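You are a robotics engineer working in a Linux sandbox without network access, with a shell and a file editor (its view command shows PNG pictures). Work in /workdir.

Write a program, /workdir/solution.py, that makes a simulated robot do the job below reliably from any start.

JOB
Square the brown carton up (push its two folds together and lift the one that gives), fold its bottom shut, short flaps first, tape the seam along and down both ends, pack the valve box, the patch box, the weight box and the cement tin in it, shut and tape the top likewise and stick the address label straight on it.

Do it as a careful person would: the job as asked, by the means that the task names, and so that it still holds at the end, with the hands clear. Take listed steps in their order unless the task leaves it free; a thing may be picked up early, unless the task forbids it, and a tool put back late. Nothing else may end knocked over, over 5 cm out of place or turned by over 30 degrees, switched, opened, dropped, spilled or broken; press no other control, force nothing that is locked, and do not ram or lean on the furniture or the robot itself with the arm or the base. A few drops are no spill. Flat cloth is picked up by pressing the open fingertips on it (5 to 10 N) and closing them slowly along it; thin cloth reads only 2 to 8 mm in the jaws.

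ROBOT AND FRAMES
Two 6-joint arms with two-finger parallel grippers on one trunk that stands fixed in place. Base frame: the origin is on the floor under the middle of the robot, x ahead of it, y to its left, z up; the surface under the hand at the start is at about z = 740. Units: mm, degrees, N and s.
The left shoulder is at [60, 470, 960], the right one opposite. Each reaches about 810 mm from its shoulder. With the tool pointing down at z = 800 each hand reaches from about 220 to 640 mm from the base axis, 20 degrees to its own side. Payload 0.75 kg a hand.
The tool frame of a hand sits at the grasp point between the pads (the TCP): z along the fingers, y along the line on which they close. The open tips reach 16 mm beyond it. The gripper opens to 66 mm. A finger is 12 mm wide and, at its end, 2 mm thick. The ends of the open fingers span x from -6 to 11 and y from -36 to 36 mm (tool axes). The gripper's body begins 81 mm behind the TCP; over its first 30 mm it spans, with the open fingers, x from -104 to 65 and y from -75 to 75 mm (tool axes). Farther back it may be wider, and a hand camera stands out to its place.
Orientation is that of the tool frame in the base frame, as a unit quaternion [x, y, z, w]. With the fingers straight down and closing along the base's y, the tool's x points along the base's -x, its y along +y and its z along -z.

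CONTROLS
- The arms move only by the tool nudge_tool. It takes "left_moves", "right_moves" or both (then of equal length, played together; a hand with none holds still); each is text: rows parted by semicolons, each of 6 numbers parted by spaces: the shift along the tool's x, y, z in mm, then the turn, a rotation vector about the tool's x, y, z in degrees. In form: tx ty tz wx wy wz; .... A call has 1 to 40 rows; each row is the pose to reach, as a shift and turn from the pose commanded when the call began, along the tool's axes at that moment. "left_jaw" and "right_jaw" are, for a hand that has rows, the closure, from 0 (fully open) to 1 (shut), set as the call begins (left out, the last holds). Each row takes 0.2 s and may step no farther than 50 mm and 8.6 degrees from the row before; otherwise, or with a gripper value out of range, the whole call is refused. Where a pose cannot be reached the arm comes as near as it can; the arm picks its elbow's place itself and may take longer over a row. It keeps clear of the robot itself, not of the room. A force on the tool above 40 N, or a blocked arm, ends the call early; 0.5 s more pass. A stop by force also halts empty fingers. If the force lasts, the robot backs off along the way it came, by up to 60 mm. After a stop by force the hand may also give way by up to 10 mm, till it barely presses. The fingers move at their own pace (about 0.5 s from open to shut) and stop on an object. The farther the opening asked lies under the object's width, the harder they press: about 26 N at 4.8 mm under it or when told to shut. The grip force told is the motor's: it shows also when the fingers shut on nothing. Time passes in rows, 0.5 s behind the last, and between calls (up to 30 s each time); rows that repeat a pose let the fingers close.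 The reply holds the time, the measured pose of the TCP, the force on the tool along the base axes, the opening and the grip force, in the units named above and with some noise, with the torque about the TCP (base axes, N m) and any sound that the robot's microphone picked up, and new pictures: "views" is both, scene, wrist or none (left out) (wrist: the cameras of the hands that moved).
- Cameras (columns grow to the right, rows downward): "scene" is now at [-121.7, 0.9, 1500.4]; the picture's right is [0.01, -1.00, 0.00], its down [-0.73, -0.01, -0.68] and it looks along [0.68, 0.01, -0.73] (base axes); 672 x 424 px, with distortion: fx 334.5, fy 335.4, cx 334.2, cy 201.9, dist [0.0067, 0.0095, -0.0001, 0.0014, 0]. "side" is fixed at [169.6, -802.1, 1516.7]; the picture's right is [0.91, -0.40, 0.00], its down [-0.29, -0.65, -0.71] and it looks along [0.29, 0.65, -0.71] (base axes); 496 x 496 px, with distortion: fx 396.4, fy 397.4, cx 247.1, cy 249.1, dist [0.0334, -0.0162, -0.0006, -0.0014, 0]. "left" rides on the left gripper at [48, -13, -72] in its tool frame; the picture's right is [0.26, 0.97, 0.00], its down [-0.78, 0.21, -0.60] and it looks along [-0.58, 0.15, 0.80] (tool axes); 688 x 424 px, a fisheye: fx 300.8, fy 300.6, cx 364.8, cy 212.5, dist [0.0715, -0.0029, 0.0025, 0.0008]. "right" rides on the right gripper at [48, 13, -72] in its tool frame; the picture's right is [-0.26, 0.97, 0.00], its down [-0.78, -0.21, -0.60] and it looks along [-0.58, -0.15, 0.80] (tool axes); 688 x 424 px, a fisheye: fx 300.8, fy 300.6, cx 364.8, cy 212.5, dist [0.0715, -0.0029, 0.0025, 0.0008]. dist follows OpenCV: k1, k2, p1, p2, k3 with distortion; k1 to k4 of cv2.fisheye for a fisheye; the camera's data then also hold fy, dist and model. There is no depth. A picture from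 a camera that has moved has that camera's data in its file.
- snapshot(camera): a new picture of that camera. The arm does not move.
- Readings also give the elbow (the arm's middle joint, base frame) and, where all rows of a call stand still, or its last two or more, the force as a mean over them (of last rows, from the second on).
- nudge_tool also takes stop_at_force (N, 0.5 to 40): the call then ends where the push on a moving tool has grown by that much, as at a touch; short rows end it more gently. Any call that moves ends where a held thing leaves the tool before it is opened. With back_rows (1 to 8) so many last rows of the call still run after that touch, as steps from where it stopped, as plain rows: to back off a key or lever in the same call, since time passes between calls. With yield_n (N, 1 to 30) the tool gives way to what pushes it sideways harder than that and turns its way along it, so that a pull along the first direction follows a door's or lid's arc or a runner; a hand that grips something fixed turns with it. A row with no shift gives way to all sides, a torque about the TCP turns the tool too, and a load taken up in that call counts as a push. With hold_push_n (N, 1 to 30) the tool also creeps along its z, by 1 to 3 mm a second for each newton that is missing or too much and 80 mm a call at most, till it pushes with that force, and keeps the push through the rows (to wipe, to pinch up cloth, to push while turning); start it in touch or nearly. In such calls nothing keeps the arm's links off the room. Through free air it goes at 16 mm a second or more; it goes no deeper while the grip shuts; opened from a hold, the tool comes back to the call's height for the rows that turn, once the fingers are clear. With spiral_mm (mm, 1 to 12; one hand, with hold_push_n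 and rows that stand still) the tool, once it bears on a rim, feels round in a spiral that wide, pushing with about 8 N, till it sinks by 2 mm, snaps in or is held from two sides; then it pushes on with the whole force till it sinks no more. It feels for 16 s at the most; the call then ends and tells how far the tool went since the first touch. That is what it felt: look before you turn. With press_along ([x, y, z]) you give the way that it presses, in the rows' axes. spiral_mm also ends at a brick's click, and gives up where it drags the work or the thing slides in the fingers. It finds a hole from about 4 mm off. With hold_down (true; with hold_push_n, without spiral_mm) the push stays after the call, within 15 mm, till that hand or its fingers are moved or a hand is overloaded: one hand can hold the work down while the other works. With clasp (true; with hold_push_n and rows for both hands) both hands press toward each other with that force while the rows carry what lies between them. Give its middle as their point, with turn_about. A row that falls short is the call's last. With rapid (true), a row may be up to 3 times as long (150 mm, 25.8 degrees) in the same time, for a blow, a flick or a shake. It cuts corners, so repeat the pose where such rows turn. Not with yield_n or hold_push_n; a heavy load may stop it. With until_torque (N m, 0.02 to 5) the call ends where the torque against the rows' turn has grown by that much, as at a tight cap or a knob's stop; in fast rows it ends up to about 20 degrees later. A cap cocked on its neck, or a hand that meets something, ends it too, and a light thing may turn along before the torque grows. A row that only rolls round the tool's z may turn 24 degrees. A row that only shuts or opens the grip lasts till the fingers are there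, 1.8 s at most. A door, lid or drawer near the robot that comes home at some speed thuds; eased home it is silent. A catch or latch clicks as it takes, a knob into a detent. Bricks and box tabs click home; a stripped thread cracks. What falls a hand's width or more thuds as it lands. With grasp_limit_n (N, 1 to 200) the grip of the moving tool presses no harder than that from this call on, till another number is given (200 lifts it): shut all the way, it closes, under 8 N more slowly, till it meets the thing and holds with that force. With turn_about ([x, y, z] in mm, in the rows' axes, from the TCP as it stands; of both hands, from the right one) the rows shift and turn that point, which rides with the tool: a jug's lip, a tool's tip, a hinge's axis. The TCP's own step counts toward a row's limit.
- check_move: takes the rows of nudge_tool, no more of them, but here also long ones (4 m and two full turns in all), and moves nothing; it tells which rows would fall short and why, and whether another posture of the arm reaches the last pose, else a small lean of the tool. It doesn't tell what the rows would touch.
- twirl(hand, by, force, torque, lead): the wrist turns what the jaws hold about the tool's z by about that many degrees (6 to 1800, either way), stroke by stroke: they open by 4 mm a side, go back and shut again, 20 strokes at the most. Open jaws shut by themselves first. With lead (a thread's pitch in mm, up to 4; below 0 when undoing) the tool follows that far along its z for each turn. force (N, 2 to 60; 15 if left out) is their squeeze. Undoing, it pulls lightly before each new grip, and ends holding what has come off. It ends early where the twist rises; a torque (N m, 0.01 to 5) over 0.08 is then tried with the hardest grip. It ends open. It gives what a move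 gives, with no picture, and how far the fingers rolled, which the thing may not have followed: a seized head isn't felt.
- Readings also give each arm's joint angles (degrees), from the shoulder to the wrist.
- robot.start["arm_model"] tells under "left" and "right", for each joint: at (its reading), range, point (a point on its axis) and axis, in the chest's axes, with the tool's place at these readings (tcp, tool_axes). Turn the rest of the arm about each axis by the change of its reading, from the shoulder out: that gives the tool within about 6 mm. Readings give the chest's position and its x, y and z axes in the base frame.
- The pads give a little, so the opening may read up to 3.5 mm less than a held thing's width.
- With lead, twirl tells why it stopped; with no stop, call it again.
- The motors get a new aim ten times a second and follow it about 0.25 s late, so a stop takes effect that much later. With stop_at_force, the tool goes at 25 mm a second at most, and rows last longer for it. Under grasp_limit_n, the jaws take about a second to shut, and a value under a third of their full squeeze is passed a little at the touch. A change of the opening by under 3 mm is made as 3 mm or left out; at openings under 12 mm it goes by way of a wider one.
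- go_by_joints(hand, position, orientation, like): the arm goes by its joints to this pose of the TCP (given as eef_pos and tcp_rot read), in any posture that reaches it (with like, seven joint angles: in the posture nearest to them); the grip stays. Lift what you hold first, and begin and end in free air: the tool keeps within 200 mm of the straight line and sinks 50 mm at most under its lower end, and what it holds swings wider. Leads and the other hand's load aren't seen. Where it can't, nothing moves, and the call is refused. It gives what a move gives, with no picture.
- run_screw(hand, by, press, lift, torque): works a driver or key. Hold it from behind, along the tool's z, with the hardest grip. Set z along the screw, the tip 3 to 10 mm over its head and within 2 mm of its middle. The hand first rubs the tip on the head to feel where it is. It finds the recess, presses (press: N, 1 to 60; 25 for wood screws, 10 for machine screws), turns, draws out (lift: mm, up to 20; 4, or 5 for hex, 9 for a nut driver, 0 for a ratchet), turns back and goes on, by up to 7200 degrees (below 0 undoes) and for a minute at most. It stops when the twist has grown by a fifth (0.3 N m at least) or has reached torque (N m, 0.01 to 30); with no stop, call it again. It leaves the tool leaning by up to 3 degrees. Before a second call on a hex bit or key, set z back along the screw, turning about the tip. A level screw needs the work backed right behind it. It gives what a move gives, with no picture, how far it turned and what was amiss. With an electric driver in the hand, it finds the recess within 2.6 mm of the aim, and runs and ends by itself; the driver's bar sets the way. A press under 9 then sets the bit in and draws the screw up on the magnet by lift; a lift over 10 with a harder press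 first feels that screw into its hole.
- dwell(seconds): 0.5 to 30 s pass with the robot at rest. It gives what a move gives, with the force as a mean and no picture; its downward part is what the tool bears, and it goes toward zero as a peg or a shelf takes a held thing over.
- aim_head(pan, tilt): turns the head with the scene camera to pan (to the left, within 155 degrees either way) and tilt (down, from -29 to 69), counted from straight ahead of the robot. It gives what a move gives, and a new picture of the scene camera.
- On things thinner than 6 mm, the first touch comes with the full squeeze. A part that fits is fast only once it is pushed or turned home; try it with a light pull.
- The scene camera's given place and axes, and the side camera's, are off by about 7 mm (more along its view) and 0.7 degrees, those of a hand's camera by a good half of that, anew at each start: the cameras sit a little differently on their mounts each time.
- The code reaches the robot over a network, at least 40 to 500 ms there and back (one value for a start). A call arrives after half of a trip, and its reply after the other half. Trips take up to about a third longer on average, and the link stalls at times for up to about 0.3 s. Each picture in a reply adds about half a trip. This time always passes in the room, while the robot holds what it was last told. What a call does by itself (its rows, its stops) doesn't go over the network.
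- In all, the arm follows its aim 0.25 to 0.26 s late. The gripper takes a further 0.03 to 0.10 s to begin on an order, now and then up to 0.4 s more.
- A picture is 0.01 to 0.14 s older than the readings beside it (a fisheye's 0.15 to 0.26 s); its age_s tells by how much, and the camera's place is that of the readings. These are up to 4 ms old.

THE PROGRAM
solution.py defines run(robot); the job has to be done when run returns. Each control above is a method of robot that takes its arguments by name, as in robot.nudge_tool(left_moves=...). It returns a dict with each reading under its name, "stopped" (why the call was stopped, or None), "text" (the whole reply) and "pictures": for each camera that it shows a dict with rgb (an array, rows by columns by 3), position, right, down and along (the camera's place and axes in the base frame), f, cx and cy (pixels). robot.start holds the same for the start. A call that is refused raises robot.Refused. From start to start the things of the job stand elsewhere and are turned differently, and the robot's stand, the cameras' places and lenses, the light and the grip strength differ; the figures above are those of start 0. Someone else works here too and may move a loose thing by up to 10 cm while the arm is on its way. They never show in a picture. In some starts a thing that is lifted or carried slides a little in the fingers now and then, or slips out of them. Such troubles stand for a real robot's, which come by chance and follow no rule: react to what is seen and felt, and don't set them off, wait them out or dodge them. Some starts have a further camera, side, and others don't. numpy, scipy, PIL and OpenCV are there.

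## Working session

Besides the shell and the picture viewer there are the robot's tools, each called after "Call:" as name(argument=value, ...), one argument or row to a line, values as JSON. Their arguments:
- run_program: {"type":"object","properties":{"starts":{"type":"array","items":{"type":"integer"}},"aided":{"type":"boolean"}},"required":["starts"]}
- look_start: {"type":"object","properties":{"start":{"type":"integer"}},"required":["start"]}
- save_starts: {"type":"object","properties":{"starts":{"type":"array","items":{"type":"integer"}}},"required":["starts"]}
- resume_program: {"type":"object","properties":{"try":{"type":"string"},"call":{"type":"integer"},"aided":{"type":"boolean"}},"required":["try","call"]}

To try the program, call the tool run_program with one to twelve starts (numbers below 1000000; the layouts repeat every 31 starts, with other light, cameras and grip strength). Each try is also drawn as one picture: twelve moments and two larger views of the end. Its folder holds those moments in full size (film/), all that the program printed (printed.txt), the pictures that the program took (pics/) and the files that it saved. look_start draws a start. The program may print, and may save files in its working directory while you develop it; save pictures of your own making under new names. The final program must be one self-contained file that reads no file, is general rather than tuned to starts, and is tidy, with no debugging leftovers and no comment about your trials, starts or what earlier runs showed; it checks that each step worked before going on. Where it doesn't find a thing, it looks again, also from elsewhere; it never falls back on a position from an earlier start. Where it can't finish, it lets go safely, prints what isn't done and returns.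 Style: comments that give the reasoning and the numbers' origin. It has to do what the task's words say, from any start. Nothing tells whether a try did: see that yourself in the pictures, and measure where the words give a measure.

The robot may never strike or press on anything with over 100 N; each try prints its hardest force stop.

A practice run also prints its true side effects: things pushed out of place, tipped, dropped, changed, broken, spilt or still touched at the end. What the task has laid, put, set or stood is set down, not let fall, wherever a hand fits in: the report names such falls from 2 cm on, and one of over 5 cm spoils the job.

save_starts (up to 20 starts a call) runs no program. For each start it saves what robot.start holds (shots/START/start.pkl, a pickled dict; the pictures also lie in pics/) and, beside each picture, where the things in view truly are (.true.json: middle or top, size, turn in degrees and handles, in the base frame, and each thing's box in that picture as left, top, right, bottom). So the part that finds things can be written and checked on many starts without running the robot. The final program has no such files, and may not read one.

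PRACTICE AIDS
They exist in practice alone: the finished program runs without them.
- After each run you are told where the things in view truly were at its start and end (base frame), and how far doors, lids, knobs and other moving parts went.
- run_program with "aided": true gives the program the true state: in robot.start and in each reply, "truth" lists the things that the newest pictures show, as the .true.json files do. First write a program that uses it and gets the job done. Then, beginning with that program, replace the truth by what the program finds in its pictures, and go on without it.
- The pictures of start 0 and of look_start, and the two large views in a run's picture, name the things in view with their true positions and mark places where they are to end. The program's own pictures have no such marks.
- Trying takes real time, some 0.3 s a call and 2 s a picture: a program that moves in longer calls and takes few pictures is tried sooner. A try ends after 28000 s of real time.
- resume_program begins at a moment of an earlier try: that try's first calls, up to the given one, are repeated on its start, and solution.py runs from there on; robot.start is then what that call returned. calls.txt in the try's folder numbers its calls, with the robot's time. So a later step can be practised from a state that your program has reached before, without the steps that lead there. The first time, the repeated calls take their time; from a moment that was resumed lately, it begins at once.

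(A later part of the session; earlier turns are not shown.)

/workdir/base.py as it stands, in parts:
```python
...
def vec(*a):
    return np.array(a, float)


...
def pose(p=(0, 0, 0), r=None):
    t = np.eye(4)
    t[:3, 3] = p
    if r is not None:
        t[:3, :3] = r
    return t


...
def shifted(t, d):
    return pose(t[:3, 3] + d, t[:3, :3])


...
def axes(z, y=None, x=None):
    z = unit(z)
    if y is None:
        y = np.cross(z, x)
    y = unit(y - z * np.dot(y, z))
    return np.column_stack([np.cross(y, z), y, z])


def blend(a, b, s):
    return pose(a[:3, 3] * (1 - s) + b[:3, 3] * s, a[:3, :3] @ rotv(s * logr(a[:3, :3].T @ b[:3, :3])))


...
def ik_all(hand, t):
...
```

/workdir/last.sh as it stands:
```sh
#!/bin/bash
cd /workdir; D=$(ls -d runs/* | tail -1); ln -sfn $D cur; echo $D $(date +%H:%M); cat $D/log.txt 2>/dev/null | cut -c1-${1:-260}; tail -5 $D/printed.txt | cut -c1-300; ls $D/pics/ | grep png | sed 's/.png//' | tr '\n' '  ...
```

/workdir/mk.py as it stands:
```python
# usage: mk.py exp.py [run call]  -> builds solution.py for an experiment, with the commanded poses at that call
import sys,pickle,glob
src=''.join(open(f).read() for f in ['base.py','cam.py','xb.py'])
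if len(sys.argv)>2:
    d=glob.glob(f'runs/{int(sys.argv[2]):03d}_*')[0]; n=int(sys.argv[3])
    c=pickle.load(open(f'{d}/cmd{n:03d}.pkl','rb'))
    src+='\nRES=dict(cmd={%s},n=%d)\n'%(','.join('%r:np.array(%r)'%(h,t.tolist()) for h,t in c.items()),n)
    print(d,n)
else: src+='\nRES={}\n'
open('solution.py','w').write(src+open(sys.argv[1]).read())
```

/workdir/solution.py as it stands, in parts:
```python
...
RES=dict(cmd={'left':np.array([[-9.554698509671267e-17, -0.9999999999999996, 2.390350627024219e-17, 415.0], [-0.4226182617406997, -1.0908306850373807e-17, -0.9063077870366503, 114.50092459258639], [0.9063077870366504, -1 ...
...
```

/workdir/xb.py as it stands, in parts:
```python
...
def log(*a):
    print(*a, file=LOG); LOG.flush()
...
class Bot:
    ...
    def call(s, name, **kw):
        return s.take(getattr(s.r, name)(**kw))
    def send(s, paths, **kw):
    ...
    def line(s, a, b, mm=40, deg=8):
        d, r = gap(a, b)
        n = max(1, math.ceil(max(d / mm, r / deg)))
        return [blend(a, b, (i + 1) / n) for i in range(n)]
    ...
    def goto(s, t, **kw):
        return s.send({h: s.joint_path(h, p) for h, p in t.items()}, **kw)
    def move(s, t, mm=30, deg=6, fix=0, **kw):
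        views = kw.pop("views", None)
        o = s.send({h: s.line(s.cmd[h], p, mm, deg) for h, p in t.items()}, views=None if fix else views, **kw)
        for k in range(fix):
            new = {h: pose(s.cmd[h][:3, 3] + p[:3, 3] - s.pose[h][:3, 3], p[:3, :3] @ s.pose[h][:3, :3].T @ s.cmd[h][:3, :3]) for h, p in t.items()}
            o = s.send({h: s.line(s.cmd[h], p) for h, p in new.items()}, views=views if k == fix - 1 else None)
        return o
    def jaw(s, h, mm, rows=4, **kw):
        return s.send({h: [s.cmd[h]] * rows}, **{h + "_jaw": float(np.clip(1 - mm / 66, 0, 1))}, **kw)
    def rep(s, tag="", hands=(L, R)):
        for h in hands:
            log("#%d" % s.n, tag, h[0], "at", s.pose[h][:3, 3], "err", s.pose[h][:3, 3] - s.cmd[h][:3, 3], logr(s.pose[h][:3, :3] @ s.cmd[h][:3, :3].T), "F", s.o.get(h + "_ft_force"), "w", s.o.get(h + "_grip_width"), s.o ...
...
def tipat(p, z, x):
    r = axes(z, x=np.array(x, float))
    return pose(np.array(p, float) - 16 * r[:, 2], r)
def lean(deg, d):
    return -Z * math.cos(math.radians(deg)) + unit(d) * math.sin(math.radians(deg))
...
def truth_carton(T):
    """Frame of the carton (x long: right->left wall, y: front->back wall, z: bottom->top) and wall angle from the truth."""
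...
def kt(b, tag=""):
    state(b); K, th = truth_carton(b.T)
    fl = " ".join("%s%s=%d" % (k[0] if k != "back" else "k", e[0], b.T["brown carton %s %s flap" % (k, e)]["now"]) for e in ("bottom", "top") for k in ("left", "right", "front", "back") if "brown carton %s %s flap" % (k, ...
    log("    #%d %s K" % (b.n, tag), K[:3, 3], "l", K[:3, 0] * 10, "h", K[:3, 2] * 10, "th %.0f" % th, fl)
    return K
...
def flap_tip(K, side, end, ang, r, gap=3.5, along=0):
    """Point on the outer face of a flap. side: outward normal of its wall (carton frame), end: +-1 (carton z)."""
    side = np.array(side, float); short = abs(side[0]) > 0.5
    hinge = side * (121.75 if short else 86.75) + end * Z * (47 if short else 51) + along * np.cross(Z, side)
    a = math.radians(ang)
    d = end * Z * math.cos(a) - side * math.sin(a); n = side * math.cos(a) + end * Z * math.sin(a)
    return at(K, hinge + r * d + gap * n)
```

Call:
resume_program(
  try="024_start8",
  call=101,
  aided=true,
)

```text
start 8: the program ran to its end; ended at 192 s after 26 calls; force stops 0; side effects: depot carton front bottom is still touched; picture: runs/026_start8/film.png
truly, at the start (base frame, mm): brown carton middle [393.0, -13.0, 742.0], turned -90.0 degrees; valve box middle [305.0, 192.0, 761.0], turned -29.0 degrees; brown carton inside top [349.0, -13.0, 828.0], turned -90.0 degrees; patch box middle [346.0, 364.0, 756.0], turned -57.0 degrees; weight box middle [446.0, 322.0, 757.0], turned -13.0 degrees; cement tin middle [467.0, 173.0, 766.0], turned -117.0 degrees; address label middle [568.0, 277.0, 815.0], turned -107.0 degrees; brown carton left wall middle [394.0, 22.0, 749.0], turned to 2.0 degrees (shut 90.0, open 0.0); brown carton left bottom flap middle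 [304.0, 23.0, 749.0], turned to 0.0 degrees (shut 90.0, open 0.0); brown carton front bottom flap middle [300.0, -12.0, 742.0], turned to 0.0 degrees (shut 90.0, open 0.0); brown carton left top flap middle [484.0, 21.0, 749.0], turned to 0.0 degrees (shut 90.0, open 0.0); brown carton front top flap middle [487.0, -14.0, 742.0], turned to 0.0 degrees (shut 90.0, open 0.0); brown carton back wall middle [392.0, -183.0, 752.0], turned to 178.0 degrees (shut 90.0, open 0.0); brown carton back bottom flap middle [298.0, -182.0, 752.0], turned to 0.0 degrees (shut 90.0, open 0.0); spare tape roll middle [470.0, 450.0, 764.0], turned -90.0 degrees; brown carton back top flap middle [486.0, -184.0, 752.0], turned to 0.0 degrees (shut 90.0, open 0.0)
truly, at the end (base frame, mm): brown carton middle [384.0, -40.0, 876.0], turned -104.0 degrees; valve box middle [299.0, 193.0, 761.0], turned -28.0 degrees; brown carton inside top [468.0, -61.0, 922.0], turned -104.0 degrees; patch box middle [346.0, 364.0, 756.0], turned -57.0 degrees; weight box middle [446.0, 322.0, 757.0], turned -13.0 degrees; cement tin middle [482.0, 173.0, 766.0], turned -120.0 degrees; address label middle [568.0, 277.0, 815.0], turned -107.0 degrees; brown carton right bottom flap middle [438.0, -176.0, 967.0], turned to 0.9 degrees (shut 90.0, open 0.0); brown carton front bottom flap middle [385.0, -40.0, 970.0], turned to 3.1 degrees (shut 90.0, open 0.0); brown carton left bottom flap middle [497.0, 59.0, 967.0], turned to 0.4 degrees (shut 90.0, open 0.0); brown carton right wall middle [439.0, -177.0, 877.0], turned to 91.0 degrees (shut 90.0, open 0.0); brown carton left wall middle [498.0, 59.0, 877.0], turned to 91.0 degrees (shut 90.0, open 0.0); brown carton back bottom flap middle [552.0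, -78.0, 972.0], turned to 0.0 degrees (shut 90.0, open 0.0); brown carton back wall middle [553.0, -79.0, 878.0], turned to 89.0 degrees (shut 90.0, open 0.0); brown carton right top flap middle [440.0, -178.0, 788.0], turned to -0.4 degrees (shut 90.0, open 0.0); brown carton front top flap middle [386.0, -40.0, 783.0], turned to 1.2 degrees (shut 90.0, open 0.0)
truly, parts that move: brown carton left wall turns from 90 (shut) to 0 (open) degrees: 2 at the start, 2 to 134.4 on the way, 91 at the end; brown carton left bottom flap turns from 90 (shut) to 0 (open) degrees: 0 at the start, 0 to 2.8 on the way, 0.4 at the end; brown carton front bottom flap turns from 90 (shut) to 0 (open) degrees: 0 at the start, -1.2 to 3.1 on the way, 3.1 at the end; brown carton left top flap turns from 90 (shut) to 0 (open) degrees: 0 at the start, -0.1 to 0 on the way, -0.1 at the end; brown carton front top flap turns from 90 (shut) to 0 (open) degrees: 0 at the start, 0 to 2.8 on the way, 1.2 at the end; brown carton back wall turns from 90 (shut) to 0 (open) degrees: 178 at the start, 45.6 to 178 on the way, 89 at the end; brown carton back bottom flap turns from 90 (shut) to 0 (open) degrees: 0 at the start, 0 to 0 on the way, 0 at the end; brown carton back top flap turns from 90 (shut) to 0 (open) degrees: 0 at the start, 0 to 0 on the way, 0 at the end
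```

```bash
cd /workdir && ./last.sh 160
```

```text
runs/026_start8 18:46
    #102  K [464.6 -63.1 876.3] l [ 3.   9.5 -0. ] h [ -0.   0. -10.] th 92 lb=0 rb=0 fb=0 lt=0 rt=0 ft=0
#104 pre l at [ 415.5   69.2 1044.6] err [ 0.6  1.2 -1.1] [0.6 0.1 0.7] F [-15.8, 12.4, -8.0] w 45.9 0.1
#104 pre r at [ 415.9 -219.5  990.6] err [ 0.1 -0.8 -4. ] [1.  0.9 0.3] F [8.7, 0.7, -2.1] w 53.1 0.1
#107 pinch l at [403.9  28.1 990.1] err [3.7 0.1 6. ] [-0.3 -1.6 -0.2] F [3.4, -1.7, 8.3] w 3.0 22.2
    #108  K [464.8 -65.5 876.2] l [ 2.9  9.6 -0. ] h [ -0.  -0. -10.] th 89 lb=1 rb=0 fb=1 kb=0 rt=0 ft=0
#109 to 45 r at [ 440.  -163.1  983.3] err [ 2.2 -8.6  3.8] [ 0.3 -0.3 -0.2] F [-8.7, -13.1, 0.1] w 52.5 0.1
    #110  K [472.3 -25.  876.2] l [ 2.4  9.7 -0. ] h [ -0.  -0. -10.] th 115 lb=1 rb=7 fb=-1 kb=0 rt=0 ft=0
    #112 released K [468.  -65.6 876.2] l [ 2.4  9.7 -0. ] h [ -0.  -0. -10.] th 87 lb=0 rb=1 fb=1 kb=0 rt=0 ft=2
#113 to 90 r at [ 454.5 -139.9  949.9] err [ 4.9 -3.7 11.8] [ 1.3 -0.7 -0.4] F [3.0, -2.6, 6.0] w 52.5 0.1
    #114  K [463.7  -1.  876.2] l [ 2.4  9.7 -0. ] h [ -0.  -0. -10.] th 132 lb=0 rb=3 fb=0 kb=0 rt=0 ft=1
    #116 released K [468.2 -62.  876.6] l [ 2.4  9.7 -0. ] h [  0.  -0. -10.] th 89 lb=0 rb=1 fb=1 kb=0 rt=0 ft=2
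#117 to 120 r at [ 450.3 -136.8  918.9] err [ 1.8  2.  10.9] [ 1.3 -0.5 -0. ] F [2.7, -0.4, 6.0] w 52.8 0.0
    #118  K [459.    3.  876.2] l [ 2.4  9.7 -0. ] h [ -0.  -0. -10.] th 134 lb=0 rb=0 fb=2 kb=0 rt=0 ft=2
    #120 released K [468.5 -60.  877.2] l [ 2.4  9.7 -0. ] h [  0.1  -0.  -10. ] th 90 lb=0 rb=1 fb=2 kb=0 rt=0 ft=1
#121 to 150 r at [ 445.3 -153.3  895.5] err [ 1.5  3.7 10.2] [ 1.3 -0.6  0.1] F [3.4, 0.9, 5.1] w 52.8 0.1
    #122  K [464.5  -8.  876.2] l [ 2.4  9.7 -0. ] h [ -0.  -0. -10.] th 126 lb=0 rb=0 fb=2 kb=0 rt=0 ft=2
    #124 released K [468.3 -59.2 877.5] l [ 2.4  9.7 -0. ] h [  0.1  -0.  -10. ] th 91 lb=0 rb=0 fb=3 kb=0 rt=0 ft=1
    #126  K [468.7 -59.3 877.2] l [ 2.4  9.7 -0. ] h [  0.1  -0.  -10. ] th 91 lb=0 rb=0 fb=3 kb=0 rt=0 ft=1
129_scene 130_scene 137_scene 139_scene 141_scene 143_scene 145_scene 147_scene 149_scene 151_scene 153_scene 156_scene 157_side 
```

```bash
cd /workdir && cat > exp6.py <<'E'
def run(robot):
    b = Bot(robot, **RES)
    K = kt(b)
    b.move({L: shifted(b.cmd[L], vec(0, 60, 150)), R: shifted(b.cmd[R], vec(0, -40, 150))})
    l = K[:3, 0]
    def at_(a, r=60, gap=3.5):
        return {R: tipat(flap_tip(K, -X, -1, a, r, gap), lean(45, l), l), L: tipat(flap_tip(K, X, -1, a, r, gap), lean(45, -l), -l)}
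    def arc(angles, *more):
        ts = [at_(a) for a in angles] + list(more)
        return b.send({h: b.line(b.cmd[h], ts[0][h]) + [t[h] for t in ts[1:]] for h in (L, R)})
    b.goto(at_(0, 60, 30), left_jaw=0, right_jaw=0); b.rep("pre")
    for top in (20, 45, 90, 120, 150):
        arc(np.arange(0, top + 1, 5)); b.rep("to %d" % top); kt(b)
        arc(np.arange(top - 7, -1, -7), at_(0, 60, 15)); K = kt(b, "released")
    b.call("dwell", seconds=15); kt(b)
    b.call("snapshot", camera="side")
E
python3 mk.py exp6.py 24 101
```

```text
runs/024_start8 101
```

Call:
resume_program(
  try="024_start8",
  call=101,
  aided=true,
)

```text
start 8: the program ran to its end; ended at 187 s after 26 calls; force stops 0; side effects: none; picture: runs/027_start8/film.png
truly, at the start (base frame, mm): brown carton middle [393.0, -13.0, 742.0], turned -90.0 degrees; valve box middle [305.0, 192.0, 761.0], turned -29.0 degrees; brown carton inside top [349.0, -13.0, 828.0], turned -90.0 degrees; patch box middle [346.0, 364.0, 756.0], turned -57.0 degrees; weight box middle [446.0, 322.0, 757.0], turned -13.0 degrees; cement tin middle [467.0, 173.0, 766.0], turned -117.0 degrees; address label middle [568.0, 277.0, 815.0], turned -107.0 degrees; brown carton left wall middle [394.0, 22.0, 749.0], turned to 2.0 degrees (shut 90.0, open 0.0); brown carton left bottom flap middle [304.0, 23.0, 749.0], turned to 0.0 degrees (shut 90.0, open 0.0); brown carton front bottom flap middle [300.0, -12.0, 742.0], turned to 0.0 degrees (shut 90.0, open 0.0); brown carton left top flap middle [484.0, 21.0, 749.0], turned to 0.0 degrees (shut 90.0, open 0.0); brown carton front top flap middle [487.0, -14.0, 742.0], turned to 0.0 degrees (shut 90.0, open 0.0); brown carton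 back wall middle [392.0, -183.0, 752.0], turned to 178.0 degrees (shut 90.0, open 0.0); brown carton back bottom flap middle [298.0, -182.0, 752.0], turned to 0.0 degrees (shut 90.0, open 0.0); spare tape roll middle [470.0, 450.0, 764.0], turned -90.0 degrees; brown carton back top flap middle [486.0, -184.0, 752.0], turned to 0.0 degrees (shut 90.0, open 0.0)
truly, at the end (base frame, mm): brown carton middle [385.0, -42.0, 876.0], turned -105.0 degrees; valve box middle [299.0, 193.0, 761.0], turned -28.0 degrees; brown carton inside top [469.0, -64.0, 921.0], turned -105.0 degrees; patch box middle [346.0, 364.0, 756.0], turned -57.0 degrees; weight box middle [446.0, 322.0, 757.0], turned -13.0 degrees; cement tin middle [482.0, 173.0, 766.0], turned -120.0 degrees; address label middle [568.0, 277.0, 815.0], turned -107.0 degrees; brown carton left bottom flap middle [488.0, 13.0, 941.0], turned to 65.0 degrees (shut 90.0, open 0.0); brown carton right bottom flap middle [448.0, -150.0, 945.0], turned to 59.9 degrees (shut 90.0, open 0.0); brown carton left wall middle [499.0, 50.0, 876.0], turned to 87.6 degrees (shut 90.0, open 0.0); brown carton right wall middle [437.0, -185.0, 876.0], turned to 87.6 degrees (shut 90.0, open 0.0); brown carton front bottom flap middle [385.0, -42.0, 970.0], turned to 0.0 degrees (shut 90.0, open 0.0); brown carton back bottom flap middle [551.0, -93.0, 970.0], turned to 0.0 degrees (shut 90.0, open 0.0); brown carton left top flap middle [499.0, 50.0, 787.0], turned to -0.1 degrees (shut 90.0, open 0.0); brown carton back wall middle [551.0, -93.0, 876.0], turned to 92.4 degrees (shut 90.0, open 0.0); brown carton right top flap middle [437.0, -185.0, 787.0], turned to 0.1 degrees (shut 90.0, open 0.0)
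truly, parts that move: brown carton left wall turns from 90 (shut) to 0 (open) degrees: 2 at the start, 2 to 92.5 on the way, 87.6 at the end; brown carton left bottom flap turns from 90 (shut) to 0 (open) degrees: 0 at the start, 0 to 113.7 on the way, 65 at the end; brown carton front bottom flap turns from 90 (shut) to 0 (open) degrees: 0 at the start, 0 to 0 on the way, 0 at the end; brown carton left top flap turns from 90 (shut) to 0 (open) degrees: 0 at the start, -0.1 to 0 on the way, -0.1 at the end; brown carton front top flap turns from 90 (shut) to 0 (open) degrees: 0 at the start, 0 to 0 on the way, -0 at the end; brown carton back wall turns from 90 (shut) to 0 (open) degrees: 178 at the start, 87.5 to 178 on the way, 92.4 at the end; brown carton back bottom flap turns from 90 (shut) to 0 (open) degrees: 0 at the start, 0 to 0 on the way, 0 at the end; brown carton back top flap turns from 90 (shut) to 0 (open) degrees: 0 at the start, 0 to 0 on the way, 0 at the end
```

```bash
cd /workdir && ./last.sh 160
```

```text
runs/027_start8 18:48
    #102  K [464.6 -63.1 876.3] l [ 3.   9.5 -0. ] h [ -0.   0. -10.] th 92 lb=0 rb=0 fb=0 lt=0 rt=0 ft=0
#104 pre l at [513.8  94.3 997.2] err [0.3 1.8 2.6] [ 0.3 -0.2  0.3] F [-24.0, 11.9, -6.3] w 66.0 0.1
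#104 pre r at [ 416.7 -219.3  990.7] err [ 0.9 -0.6 -3.9] [1.  1.2 0.2] F [13.5, 2.6, -0.6] w 66.0 0.1
#105 to 20 l at [504.7  56.9 992.7] err [5.4 9.5 0.5] [ 0.9 -0.4  0.4] F [-22.2, 18.9, -3.7] w 66.0 0.1
#105 to 20 r at [ 427.6 -177.3  996.9] err [-2.3 -3.7  4.7] [0.8 0.  0.1] F [-10.3, -10.0, -0.9] w 66.0 0.1
    #106  K [464.6 -62.5 876.2] l [3.  9.5 0. ] h [  0.  -0. -10.] th 92 lb=13 rb=15 fb=0 kb=0 lt=0 rt=0
    #108 released K [464.6 -62.5 876.2] l [3.  9.5 0. ] h [  0.  -0. -10.] th 92 lb=1 rb=2 fb=0 kb=0 lt=0 rt=0
#109 to 45 l at [499.4  35.8 982.9] err [7.1 9.4 3.5] [ 0.6 -0.7  0.6] F [-12.7, 13.8, 0.8] w 66.0 0.0
#109 to 45 r at [ 435.2 -154.1  986.4] err [-1.6 -2.7  7. ] [ 0.7 -0.2  0.2] F [-10.3, -8.3, 1.8] w 66.0 0.0
    #110  K [464.2 -64.  876.2] l [ 3.   9.6 -0. ] h [ -0.   0. -10.] th 91 lb=33 rb=33 fb=0 kb=0 lt=0 rt=0
    #112 released K [464.2 -64.  876.2] l [ 3.   9.6 -0. ] h [ -0.   0. -10.] th 91 lb=14 rb=14 fb=0 kb=0 lt=0 rt=0
#113 to 90 l at [490.8   6.8 951.7] err [ 4.9  1.  13.7] [-0.5 -1.6  0.2] F [7.1, -4.9, 9.6] w 66.0 0.1
#113 to 90 r at [ 443.  -131.9  951.3] err [ 0.4  1.9 13.3] [ 1.3 -0.8  0.5] F [0.6, -0.6, 7.5] w 65.7 0.1
    #114  K [464.5 -70.  876.2] l [2.7 9.6 0. ] h [  0.   0. -10.] th 90 lb=76 rb=70 fb=0 kb=0 lt=0 rt=0
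    #116 released K [462.5 -69.3 876.2] l [ 2.7  9.6 -0. ] h [  0.  -0. -10.] th 89 lb=38 rb=35 fb=0 kb=0 lt=0 rt=0
#117 to 120 l at [483.2   2.4 918.8] err [-0.8 -4.7 11.3] [-0.3 -1.2 -0.5] F [5.1, -5.1, 7.4] w 66.0 0.1
#117 to 120 r at [ 441.  -140.9  921.9] err [-0.   4.8 14.3] [ 1.5 -1.   0.6] F [2.5, 1.2, 8.5] w 66.0 0.1
    #118  K [466.6 -71.5 876.2] l [2.7 9.6 0. ] h [  0.  -0. -10.] th 89 lb=112 rb=96 fb=0 kb=0 lt=0 rt=0
    #120 released K [466.6 -69.5 876.2] l [2.6 9.6 0. ] h [  0.  -0. -10.] th 89 lb=58 rb=50 fb=0 kb=0 lt=0 rt=0
#121 to 150 l at [484.7   5.7 914.2] err [ -8.7 -21.2  29.9] [-3.1 -4.  -3.1] F [17.5, -22.0, 18.6] w 66.0 0.0
#121 to 150 r at [ 438.9 -147.2  910. ] err [-1.  18.7 25.7] [ 2.5 -3.2  2.4] F [11.2, 18.3, 12.9] w 65.7 0.0
    #122  K [467.  -68.5 876.2] l [2.6 9.7 0. ] h [  0.  -0. -10.] th 88 lb=113 rb=108 fb=0 kb=0 lt=0 rt=0
    #124 released K [468.  -67.5 876.2] l [ 2.5  9.7 -0. ] h [ -0.   0. -10.] th 88 lb=65 rb=59 fb=0 kb=0 lt=0 rt=0
    #126  K [468.  -67.5 876.2] l [ 2.5  9.7 -0. ] h [ -0.   0. -10.] th 88 lb=65 rb=59 fb=0 kb=0 lt=0 rt=0
129_scene 130_scene 134_scene 136_scene 138_scene 140_scene 142_scene 144_scene 146_scene 148_scene 150_scene 152_scene 155_scene 156_side 
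```

```bash
cd /workdir
cat > exp7.py <<'E'
def run(robot):
    b = Bot(robot, **RES)
    b.move({R: shifted(b.cmd[R], -90 * Y), L: shifted(b.cmd[L], vec(0, 60, 120))}, mm=20)
    b.call("dwell", seconds=2)
    K = kt(b); th = truth_carton(b.T)[1]
    c, s = math.cos(math.radians(th)), math.sin(math.radians(th))
    # grip in a frame that has the back wall where the squared carton's would be
    Kb = shifted(K, K[:3, :3] @ vec(-85 * c, 85 * s - 85, 0))
    a = math.radians(35)
    H = pose((0, 86.75, -112), axes(vec(math.sin(a), 0, math.cos(a)), x=X))
    g = Kb @ H; pre = shifted(g, -60 * g[:3, 2])
    log(ik_all(R, g), ik_all(R, pre), b.q[R])
    b.move({R: pose((250, -270, 930), b.cmd[R][:3, :3])})
    b.goto({R: pre}); b.move({R: pre}, fix=1); b.rep("pre", [R]); kt(b)
    b.move({R: shifted(b.cmd[R], 60 * g[:3, 2])}, mm=12, views="wrist"); b.rep("in", [R])
    b.jaw(R, 0); b.rep("pinch", [R]); kt(b)
    K1 = pose((385, -120, 876), np.column_stack([Y, X, -Z]))
    for f, up in ((0.0, 30), (0.33, 70), (0.66, 65), (1, 30)):
        b.move({R: shifted(blend(Kb, K1, f), up * Z) @ H}, mm=15, deg=4); b.rep("tip", [R]); kt(b)
    b.move({R: K1 @ H}, mm=6); b.rep("down", [R]); kt(b)
    b.jaw(R, 40); b.move({R: shifted(b.cmd[R], -60 * b.cmd[R][:3, 2])}, mm=15); kt(b)
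E
python3 mk.py exp7.py 19 78
```

```text
runs/019_start8 78
```

Call:
resume_program(
  try="019_start8",
  call=78,
  aided=true,
)

```text
start 8: the program crashed; ended at 107 s after 5 calls; force stops 0; side effects: none; picture: runs/028_start8/film.png
truly, at the start (base frame, mm): brown carton middle [393.0, -13.0, 742.0], turned -90.0 degrees; valve box middle [305.0, 192.0, 761.0], turned -29.0 degrees; brown carton inside top [349.0, -13.0, 828.0], turned -90.0 degrees; patch box middle [346.0, 364.0, 756.0], turned -57.0 degrees; weight box middle [446.0, 322.0, 757.0], turned -13.0 degrees; cement tin middle [467.0, 173.0, 766.0], turned -117.0 degrees; address label middle [568.0, 277.0, 815.0], turned -107.0 degrees; brown carton left wall middle [394.0, 22.0, 749.0], turned to 2.0 degrees (shut 90.0, open 0.0); brown carton left bottom flap middle [304.0, 23.0, 749.0], turned to 0.0 degrees (shut 90.0, open 0.0); brown carton front bottom flap middle [300.0, -12.0, 742.0], turned to 0.0 degrees (shut 90.0, open 0.0); brown carton left top flap middle [484.0, 21.0, 749.0], turned to 0.0 degrees (shut 90.0, open 0.0); brown carton front top flap middle [487.0, -14.0, 742.0], turned to 0.0 degrees (shut 90.0, open 0.0); brown carton back wall middle [392.0, -183.0, 752.0], turned to 178.0 degrees (shut 90.0, open 0.0); brown carton back bottom flap middle [298.0, -182.0, 752.0], turned to 0.0 degrees (shut 90.0, open 0.0); spare tape roll middle [470.0, 450.0, 764.0], turned -90.0 degrees; brown carton back top flap middle [486.0, -184.0, 752.0], turned to 0.0 degrees (shut 90.0, open 0.0)
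truly, at the end (base frame, mm): brown carton middle [431.0, -49.0, 742.0], turned -85.0 degrees; valve box middle [299.0, 193.0, 761.0], turned -28.0 degrees; patch box middle [346.0, 364.0, 756.0], turned -57.0 degrees; weight box middle [446.0, 322.0, 757.0], turned -13.0 degrees; cement tin middle [482.0, 173.0, 766.0], turned -120.0 degrees; address label middle [568.0, 277.0, 815.0], turned -107.0 degrees; brown carton right bottom flap middle [355.0, -202.0, 825.0], turned to -0.0 degrees (shut 90.0, open 0.0); brown carton left wall middle [422.0, 49.0, 826.0], turned to 73.8 degrees (shut 90.0, open 0.0); brown carton left top flap middle [512.0, 57.0, 826.0], turned to 0.0 degrees (shut 90.0, open 0.0); label feeder middle [593.0, 269.0, 777.0], turned -107.0 degrees; brown carton left bottom flap middle [332.0, 41.0, 826.0], turned to 0.0 degrees (shut 90.0, open 0.0); brown carton back bottom flap middle [342.0, -104.0, 909.0], turned to 0.0 degrees (shut 90.0, open 0.0); spare tape roll middle [470.0, 450.0, 764.0], turned -90.0 degrees; brown carton right wall middle [444.0, -194.0, 825.0], turned to 73.8 degrees (shut 90.0, open 0.0); brown carton front bottom flap middle [338.0, -58.0, 742.0], turned to 0.0 degrees (shut 90.0, open 0.0); brown carton back wall middle [435.0, -96.0, 909.0], turned to 106.2 degrees (shut 90.0, open 0.0)
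truly, parts that move: brown carton left wall turns from 90 (shut) to 0 (open) degrees: 2 at the start, 2 to 94.6 on the way, 73.8 at the end; brown carton left bottom flap turns from 90 (shut) to 0 (open) degrees: 0 at the start, 0 to 0 on the way, 0 at the end; brown carton front bottom flap turns from 90 (shut) to 0 (open) degrees: 0 at the start, 0 to 0 on the way, 0 at the end; brown carton left top flap turns from 90 (shut) to 0 (open) degrees: 0 at the start, 0 to 0 on the way, 0 at the end; brown carton front top flap turns from 90 (shut) to 0 (open) degrees: 0 at the start, 0 to 0 on the way, 0 at the end; brown carton back wall turns from 90 (shut) to 0 (open) degrees: 178 at the start, 85.4 to 178 on the way, 106.2 at the end; brown carton back bottom flap turns from 90 (shut) to 0 (open) degrees: 0 at the start, 0 to 0 on the way, 0 at the end; brown carton back top flap turns from 90 (shut) to 0 (open) degrees: 0 at the start, 0 to 0 on the way, 0 at the end
Traceback (most recent call last):
  File "solution.py", line 383, in run
    b.goto({R: pre}); b.move({R: pre}, fix=1); b.rep("pre", [R]); kt(b)
    ~~~~~~^^^^^^^^^^
  File "solution.py", line 272, in goto
    return s.send({h: s.joint_path(h, p) for h, p in t.items()}, **kw)
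           ~~~~~~^^^^^^^^^^^^^^^^^^^^^^^^^^^^^^^^^^^^^^^^^^^^^^^^^^^^^
  File "solution.py", line 257, in send
    assert "out of reach" not in o["text"]
           ^^^^^^^^^^^^^^^^^^^^^^^^^^^^^^^
AssertionError
```

```bash
cd /workdir && ./last.sh 260
```

```text
runs/028_start8 18:50
    #81  K [433.2 -72.3 825.5] l [-0.9 10.  -0. ] h [10.   0.9  0. ] th 74 rb=0 kb=0 lt=0 rt=0 kt=0
[array([  64.6,   26.9,  139.4, -155. ,   77.5,  -95.8]), array([ 64.6,  26.9, 139.4,  25. , -77.5,  84.2])] [array([  71.5,   24.7,  150.1, -148.6,   85.5,  -92.8]), array([ 71.5,  24.7, 150.1,  31.4, -85.5,  87.2])] [   3.7   22.5  119.1   76.7   69.2 -136.8
  #83 ["right hand out of reach, approached as far as the arm can: row 7 (row 7: the arm would meet the robot's body; short by 18.0 mm and 6.0 degrees)"]
           ~~~~~~^^^^^^^^^^^^^^^^^^^^^^^^^^^^^^^^^^^^^^^^^^^^^^^^^^^^^
  File "solution.py", line 257, in send
    assert "out of reach" not in o["text"]
           ^^^^^^^^^^^^^^^^^^^^^^^^^^^^^^^
AssertionError
100_scene 103_scene 
```

```bash
cd /workdir && ls && wc -l *.py
```

```text
base.py
cam.py
cur
dev.py
exp0.py
exp1.py
exp2.py
exp3.py
exp4.py
exp5.py
exp6.py
exp7.py
kin.py
last.sh
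log.txt
lt.py
mk.py
mont.py
pics
runs
shots
solution.py
start0
v
xb.py
  138 base.py
   69 cam.py
   23 dev.py
   63 exp0.py
   18 exp1.py
   26 exp2.py
    7 exp3.py
   14 exp4.py
   17 exp5.py
   16 exp6.py
   21 exp7.py
   23 kin.py
    7 lt.py
   10 mk.py
   15 mont.py
  390 solution.py
  160 xb.py
 1017 total
```

```bash
cd /workdir && cat base.py cam.py
```

```text
import math
import time

import cv2
import numpy as np
from scipy import ndimage
from scipy.optimize import least_squares
from scipy.spatial.transform import Rotation

L, R = "left", "right"
X, Y, Z = np.eye(3)
TABLE = 740.0
SHOULDER = {L: np.array([60.0, 470.0, 960.0]), R: np.array([60.0, -470.0, 960.0])}
MIRROR = {L: -1.0, R: 1.0}
UPPER = np.array([59.55, 0.0, 300.0])
FOREARM, WRIST = 300.0, 199.7
Q_LO = np.array([-175.0, -104, 2, -175, -105, -175])
Q_HI = np.array([175.0, 70, 178, 175, 126, 175])


def vec(*a):
    return np.array(a, float)


def unit(v):
    v = np.asarray(v, float)
    return v / np.linalg.norm(v)


def norm(v):
    return float(np.linalg.norm(v))


def rot(axis, deg):
    x, y, z = unit(axis)
    a = math.radians(deg)
    k = np.array([[0, -z, y], [z, 0, -x], [-y, x, 0]])
    return np.eye(3) + math.sin(a) * k + (1 - math.cos(a)) * k @ k


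def rotv(v):
    a = norm(v)
    return np.eye(3) if a < 1e-9 else rot(v, a)


def logr(m):
    return np.degrees(Rotation.from_matrix(m).as_rotvec())


def pose(p=(0, 0, 0), r=None):
    t = np.eye(4)
    t[:3, 3] = p
    if r is not None:
        t[:3, :3] = r
    return t


def inv(t):
    return pose(-t[:3, :3].T @ t[:3, 3], t[:3, :3].T)


def at(t, p):
    return np.asarray(p, float) @ t[:3, :3].T + t[:3, 3]


def shifted(t, d):
    return pose(t[:3, 3] + d, t[:3, :3])


def turned(t, r, about):
    return pose(about + r @ (t[:3, 3] - about), r @ t[:3, :3])


def axes(z, y=None, x=None):
    z = unit(z)
    if y is None:
        y = np.cross(z, x)
    y = unit(y - z * np.dot(y, z))
    return np.column_stack([np.cross(y, z), y, z])


def blend(a, b, s):
    return pose(a[:3, 3] * (1 - s) + b[:3, 3] * s, a[:3, :3] @ rotv(s * logr(a[:3, :3].T @ b[:3, :3])))


def gap(a, b):
    return norm(a[:3, 3] - b[:3, 3]), norm(logr(a[:3, :3].T @ b[:3, :3]))


def wrap(a, period=360.0):
    return (a + period / 2) % period - period / 2


def links(hand, q):
    m = MIRROR[hand]
    r2 = rot(Z, m * q[0]) @ rot(Y, q[1])
    r3 = r2 @ rot(Y, q[2])
    elbow = SHOULDER[hand] + r2 @ UPPER
    wrist = elbow + r3[:, 2] * FOREARM
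    r6 = r3 @ rot(Z, m * q[3]) @ rot(Y, q[4]) @ rot(Z, m * q[5])
    return elbow, wrist, pose(wrist + r6[:, 2] * WRIST, r6)


def fk(hand, q):
    return links(hand, q)[2]


def ik_all(hand, t):
    m = MIRROR[hand]
    w = t[:3, 3] - WRIST * t[:3, 2] - SHOULDER[hand]
    d, up = norm(w), norm(UPPER)
    c = (d * d - up * up - FOREARM ** 2) / (2 * up * FOREARM)
    if abs(c) > 1:
        return []
    bend = math.acos(c)
    knee = math.atan2(UPPER[0], UPPER[2])
    q1 = math.degrees(math.atan2(w[1], w[0]))
    q2 = math.degrees(math.atan2(math.hypot(w[0], w[1]), w[2]) - knee
                      - math.atan2(FOREARM * math.sin(bend), up + FOREARM * math.cos(bend)))
    q3 = math.degrees(bend + knee)
    r = (rot(Z, q1) @ rot(Y, q2 + q3)).T @ t[:3, :3]
    out = []
    for s in (1, -1):
        q5 = s * math.degrees(math.acos(np.clip(r[2, 2], -1, 1)))
        q4 = math.degrees(math.atan2(s * r[1, 2], s * r[0, 2]))
        q6 = math.degrees(math.atan2(s * r[2, 1], -s * r[2, 0]))
        q = vec(m * q1, q2, q3, m * q4, q5, m * q6)
        if np.all(q >= Q_LO) and np.all(q <= Q_HI):
            out.append(q)
    return out


def ik(hand, t, near=None):
    qs = ik_all(hand, t)
    if not qs:
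        return None
    near = vec(0, 0, 90, 0, 60, 0) if near is None else near
    return min(qs, key=lambda q: np.abs(q - near)[3:].sum())


class View:
    """One picture with its camera model."""

    def __init__(self, pic):
        self.rgb = pic["rgb"]
        u, _, vt = np.linalg.svd(np.column_stack([pic["right"], pic["down"], pic["along"]]))
        self.pose = pose(pic["position"], u @ vt)
        self.f = vec(pic["f"], pic.get("fy", pic["f"]))
        self.c = vec(pic["cx"], pic["cy"])
        self.k = np.array(pic.get("dist", np.zeros(5)), float)
        self.fisheye = pic.get("model") == "fisheye"

    @property
    def eye(self):
        return self.pose[:3, 3]

    def _bend(self, a):
        k = self.k
        return a * (1 + k[0] * a ** 2 + k[1] * a ** 4 + k[2] * a ** 6 + k[3] * a ** 8)

    def _warp(self, x, y):
        k = self.k
        r2 = np.minimum(x * x + y * y, 4.0)
        g = 1 + k[0] * r2 + k[1] * r2 ** 2 + k[4] * r2 ** 3
        return (x * g + 2 * k[2] * x * y + k[3] * (r2 + 2 * x * x),
                y * g + k[2] * (r2 + 2 * y * y) + 2 * k[3] * x * y)

    def pixel(self, points):
        p = at(inv(self.pose), points)
        x, y, z = p[..., 0], p[..., 1], p[..., 2]
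        if self.fisheye:
            r = np.hypot(x, y) + 1e-9
            g = self._bend(np.minimum(np.arctan2(r, z), 1.7)) / r
            u, v = x * g, y * g
        else:
            z = np.maximum(z, 1.0)
            u, v = self._warp(x / z, y / z)
        return np.stack([u, v], -1) * self.f + self.c

    def ray(self, pixels):
        m = (np.asarray(pixels, float) - self.c) / self.f
        u, v = m[..., 0], m[..., 1]
        if self.fisheye:
            r = np.hypot(u, v) + 1e-9
            a = r.copy()
            for _ in range(12):
                a = a - 0.8 * (self._bend(a) - r)
            d = np.stack([u / r * np.sin(a), v / r * np.sin(a), np.cos(a)], -1)
        else:
            x, y = u.copy(), v.copy()
            for _ in range(8):
                a, b = self._warp(x, y)
                x, y = x + u - a, y + v - b
            d = np.stack([x, y, np.ones_like(x)], -1)
            d /= np.linalg.norm(d, axis=-1, keepdims=True)
        return d @ self.pose[:3, :3].T

    def on_plane(self, pixels, point, normal=Z):
        d = self.ray(pixels)
        return self.eye + d * (np.dot(np.subtract(point, self.eye), normal) / (d @ normal))[..., None]

    def at_height(self, pixels, z):
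        return self.on_plane(pixels, vec(0, 0, z))

    def sample(self, points, image=None):
        uv = self.pixel(points).astype(np.float32)
        return cv2.remap(self.rgb if image is None else image, uv[..., 0], uv[..., 1], cv2.INTER_LINEAR)
```

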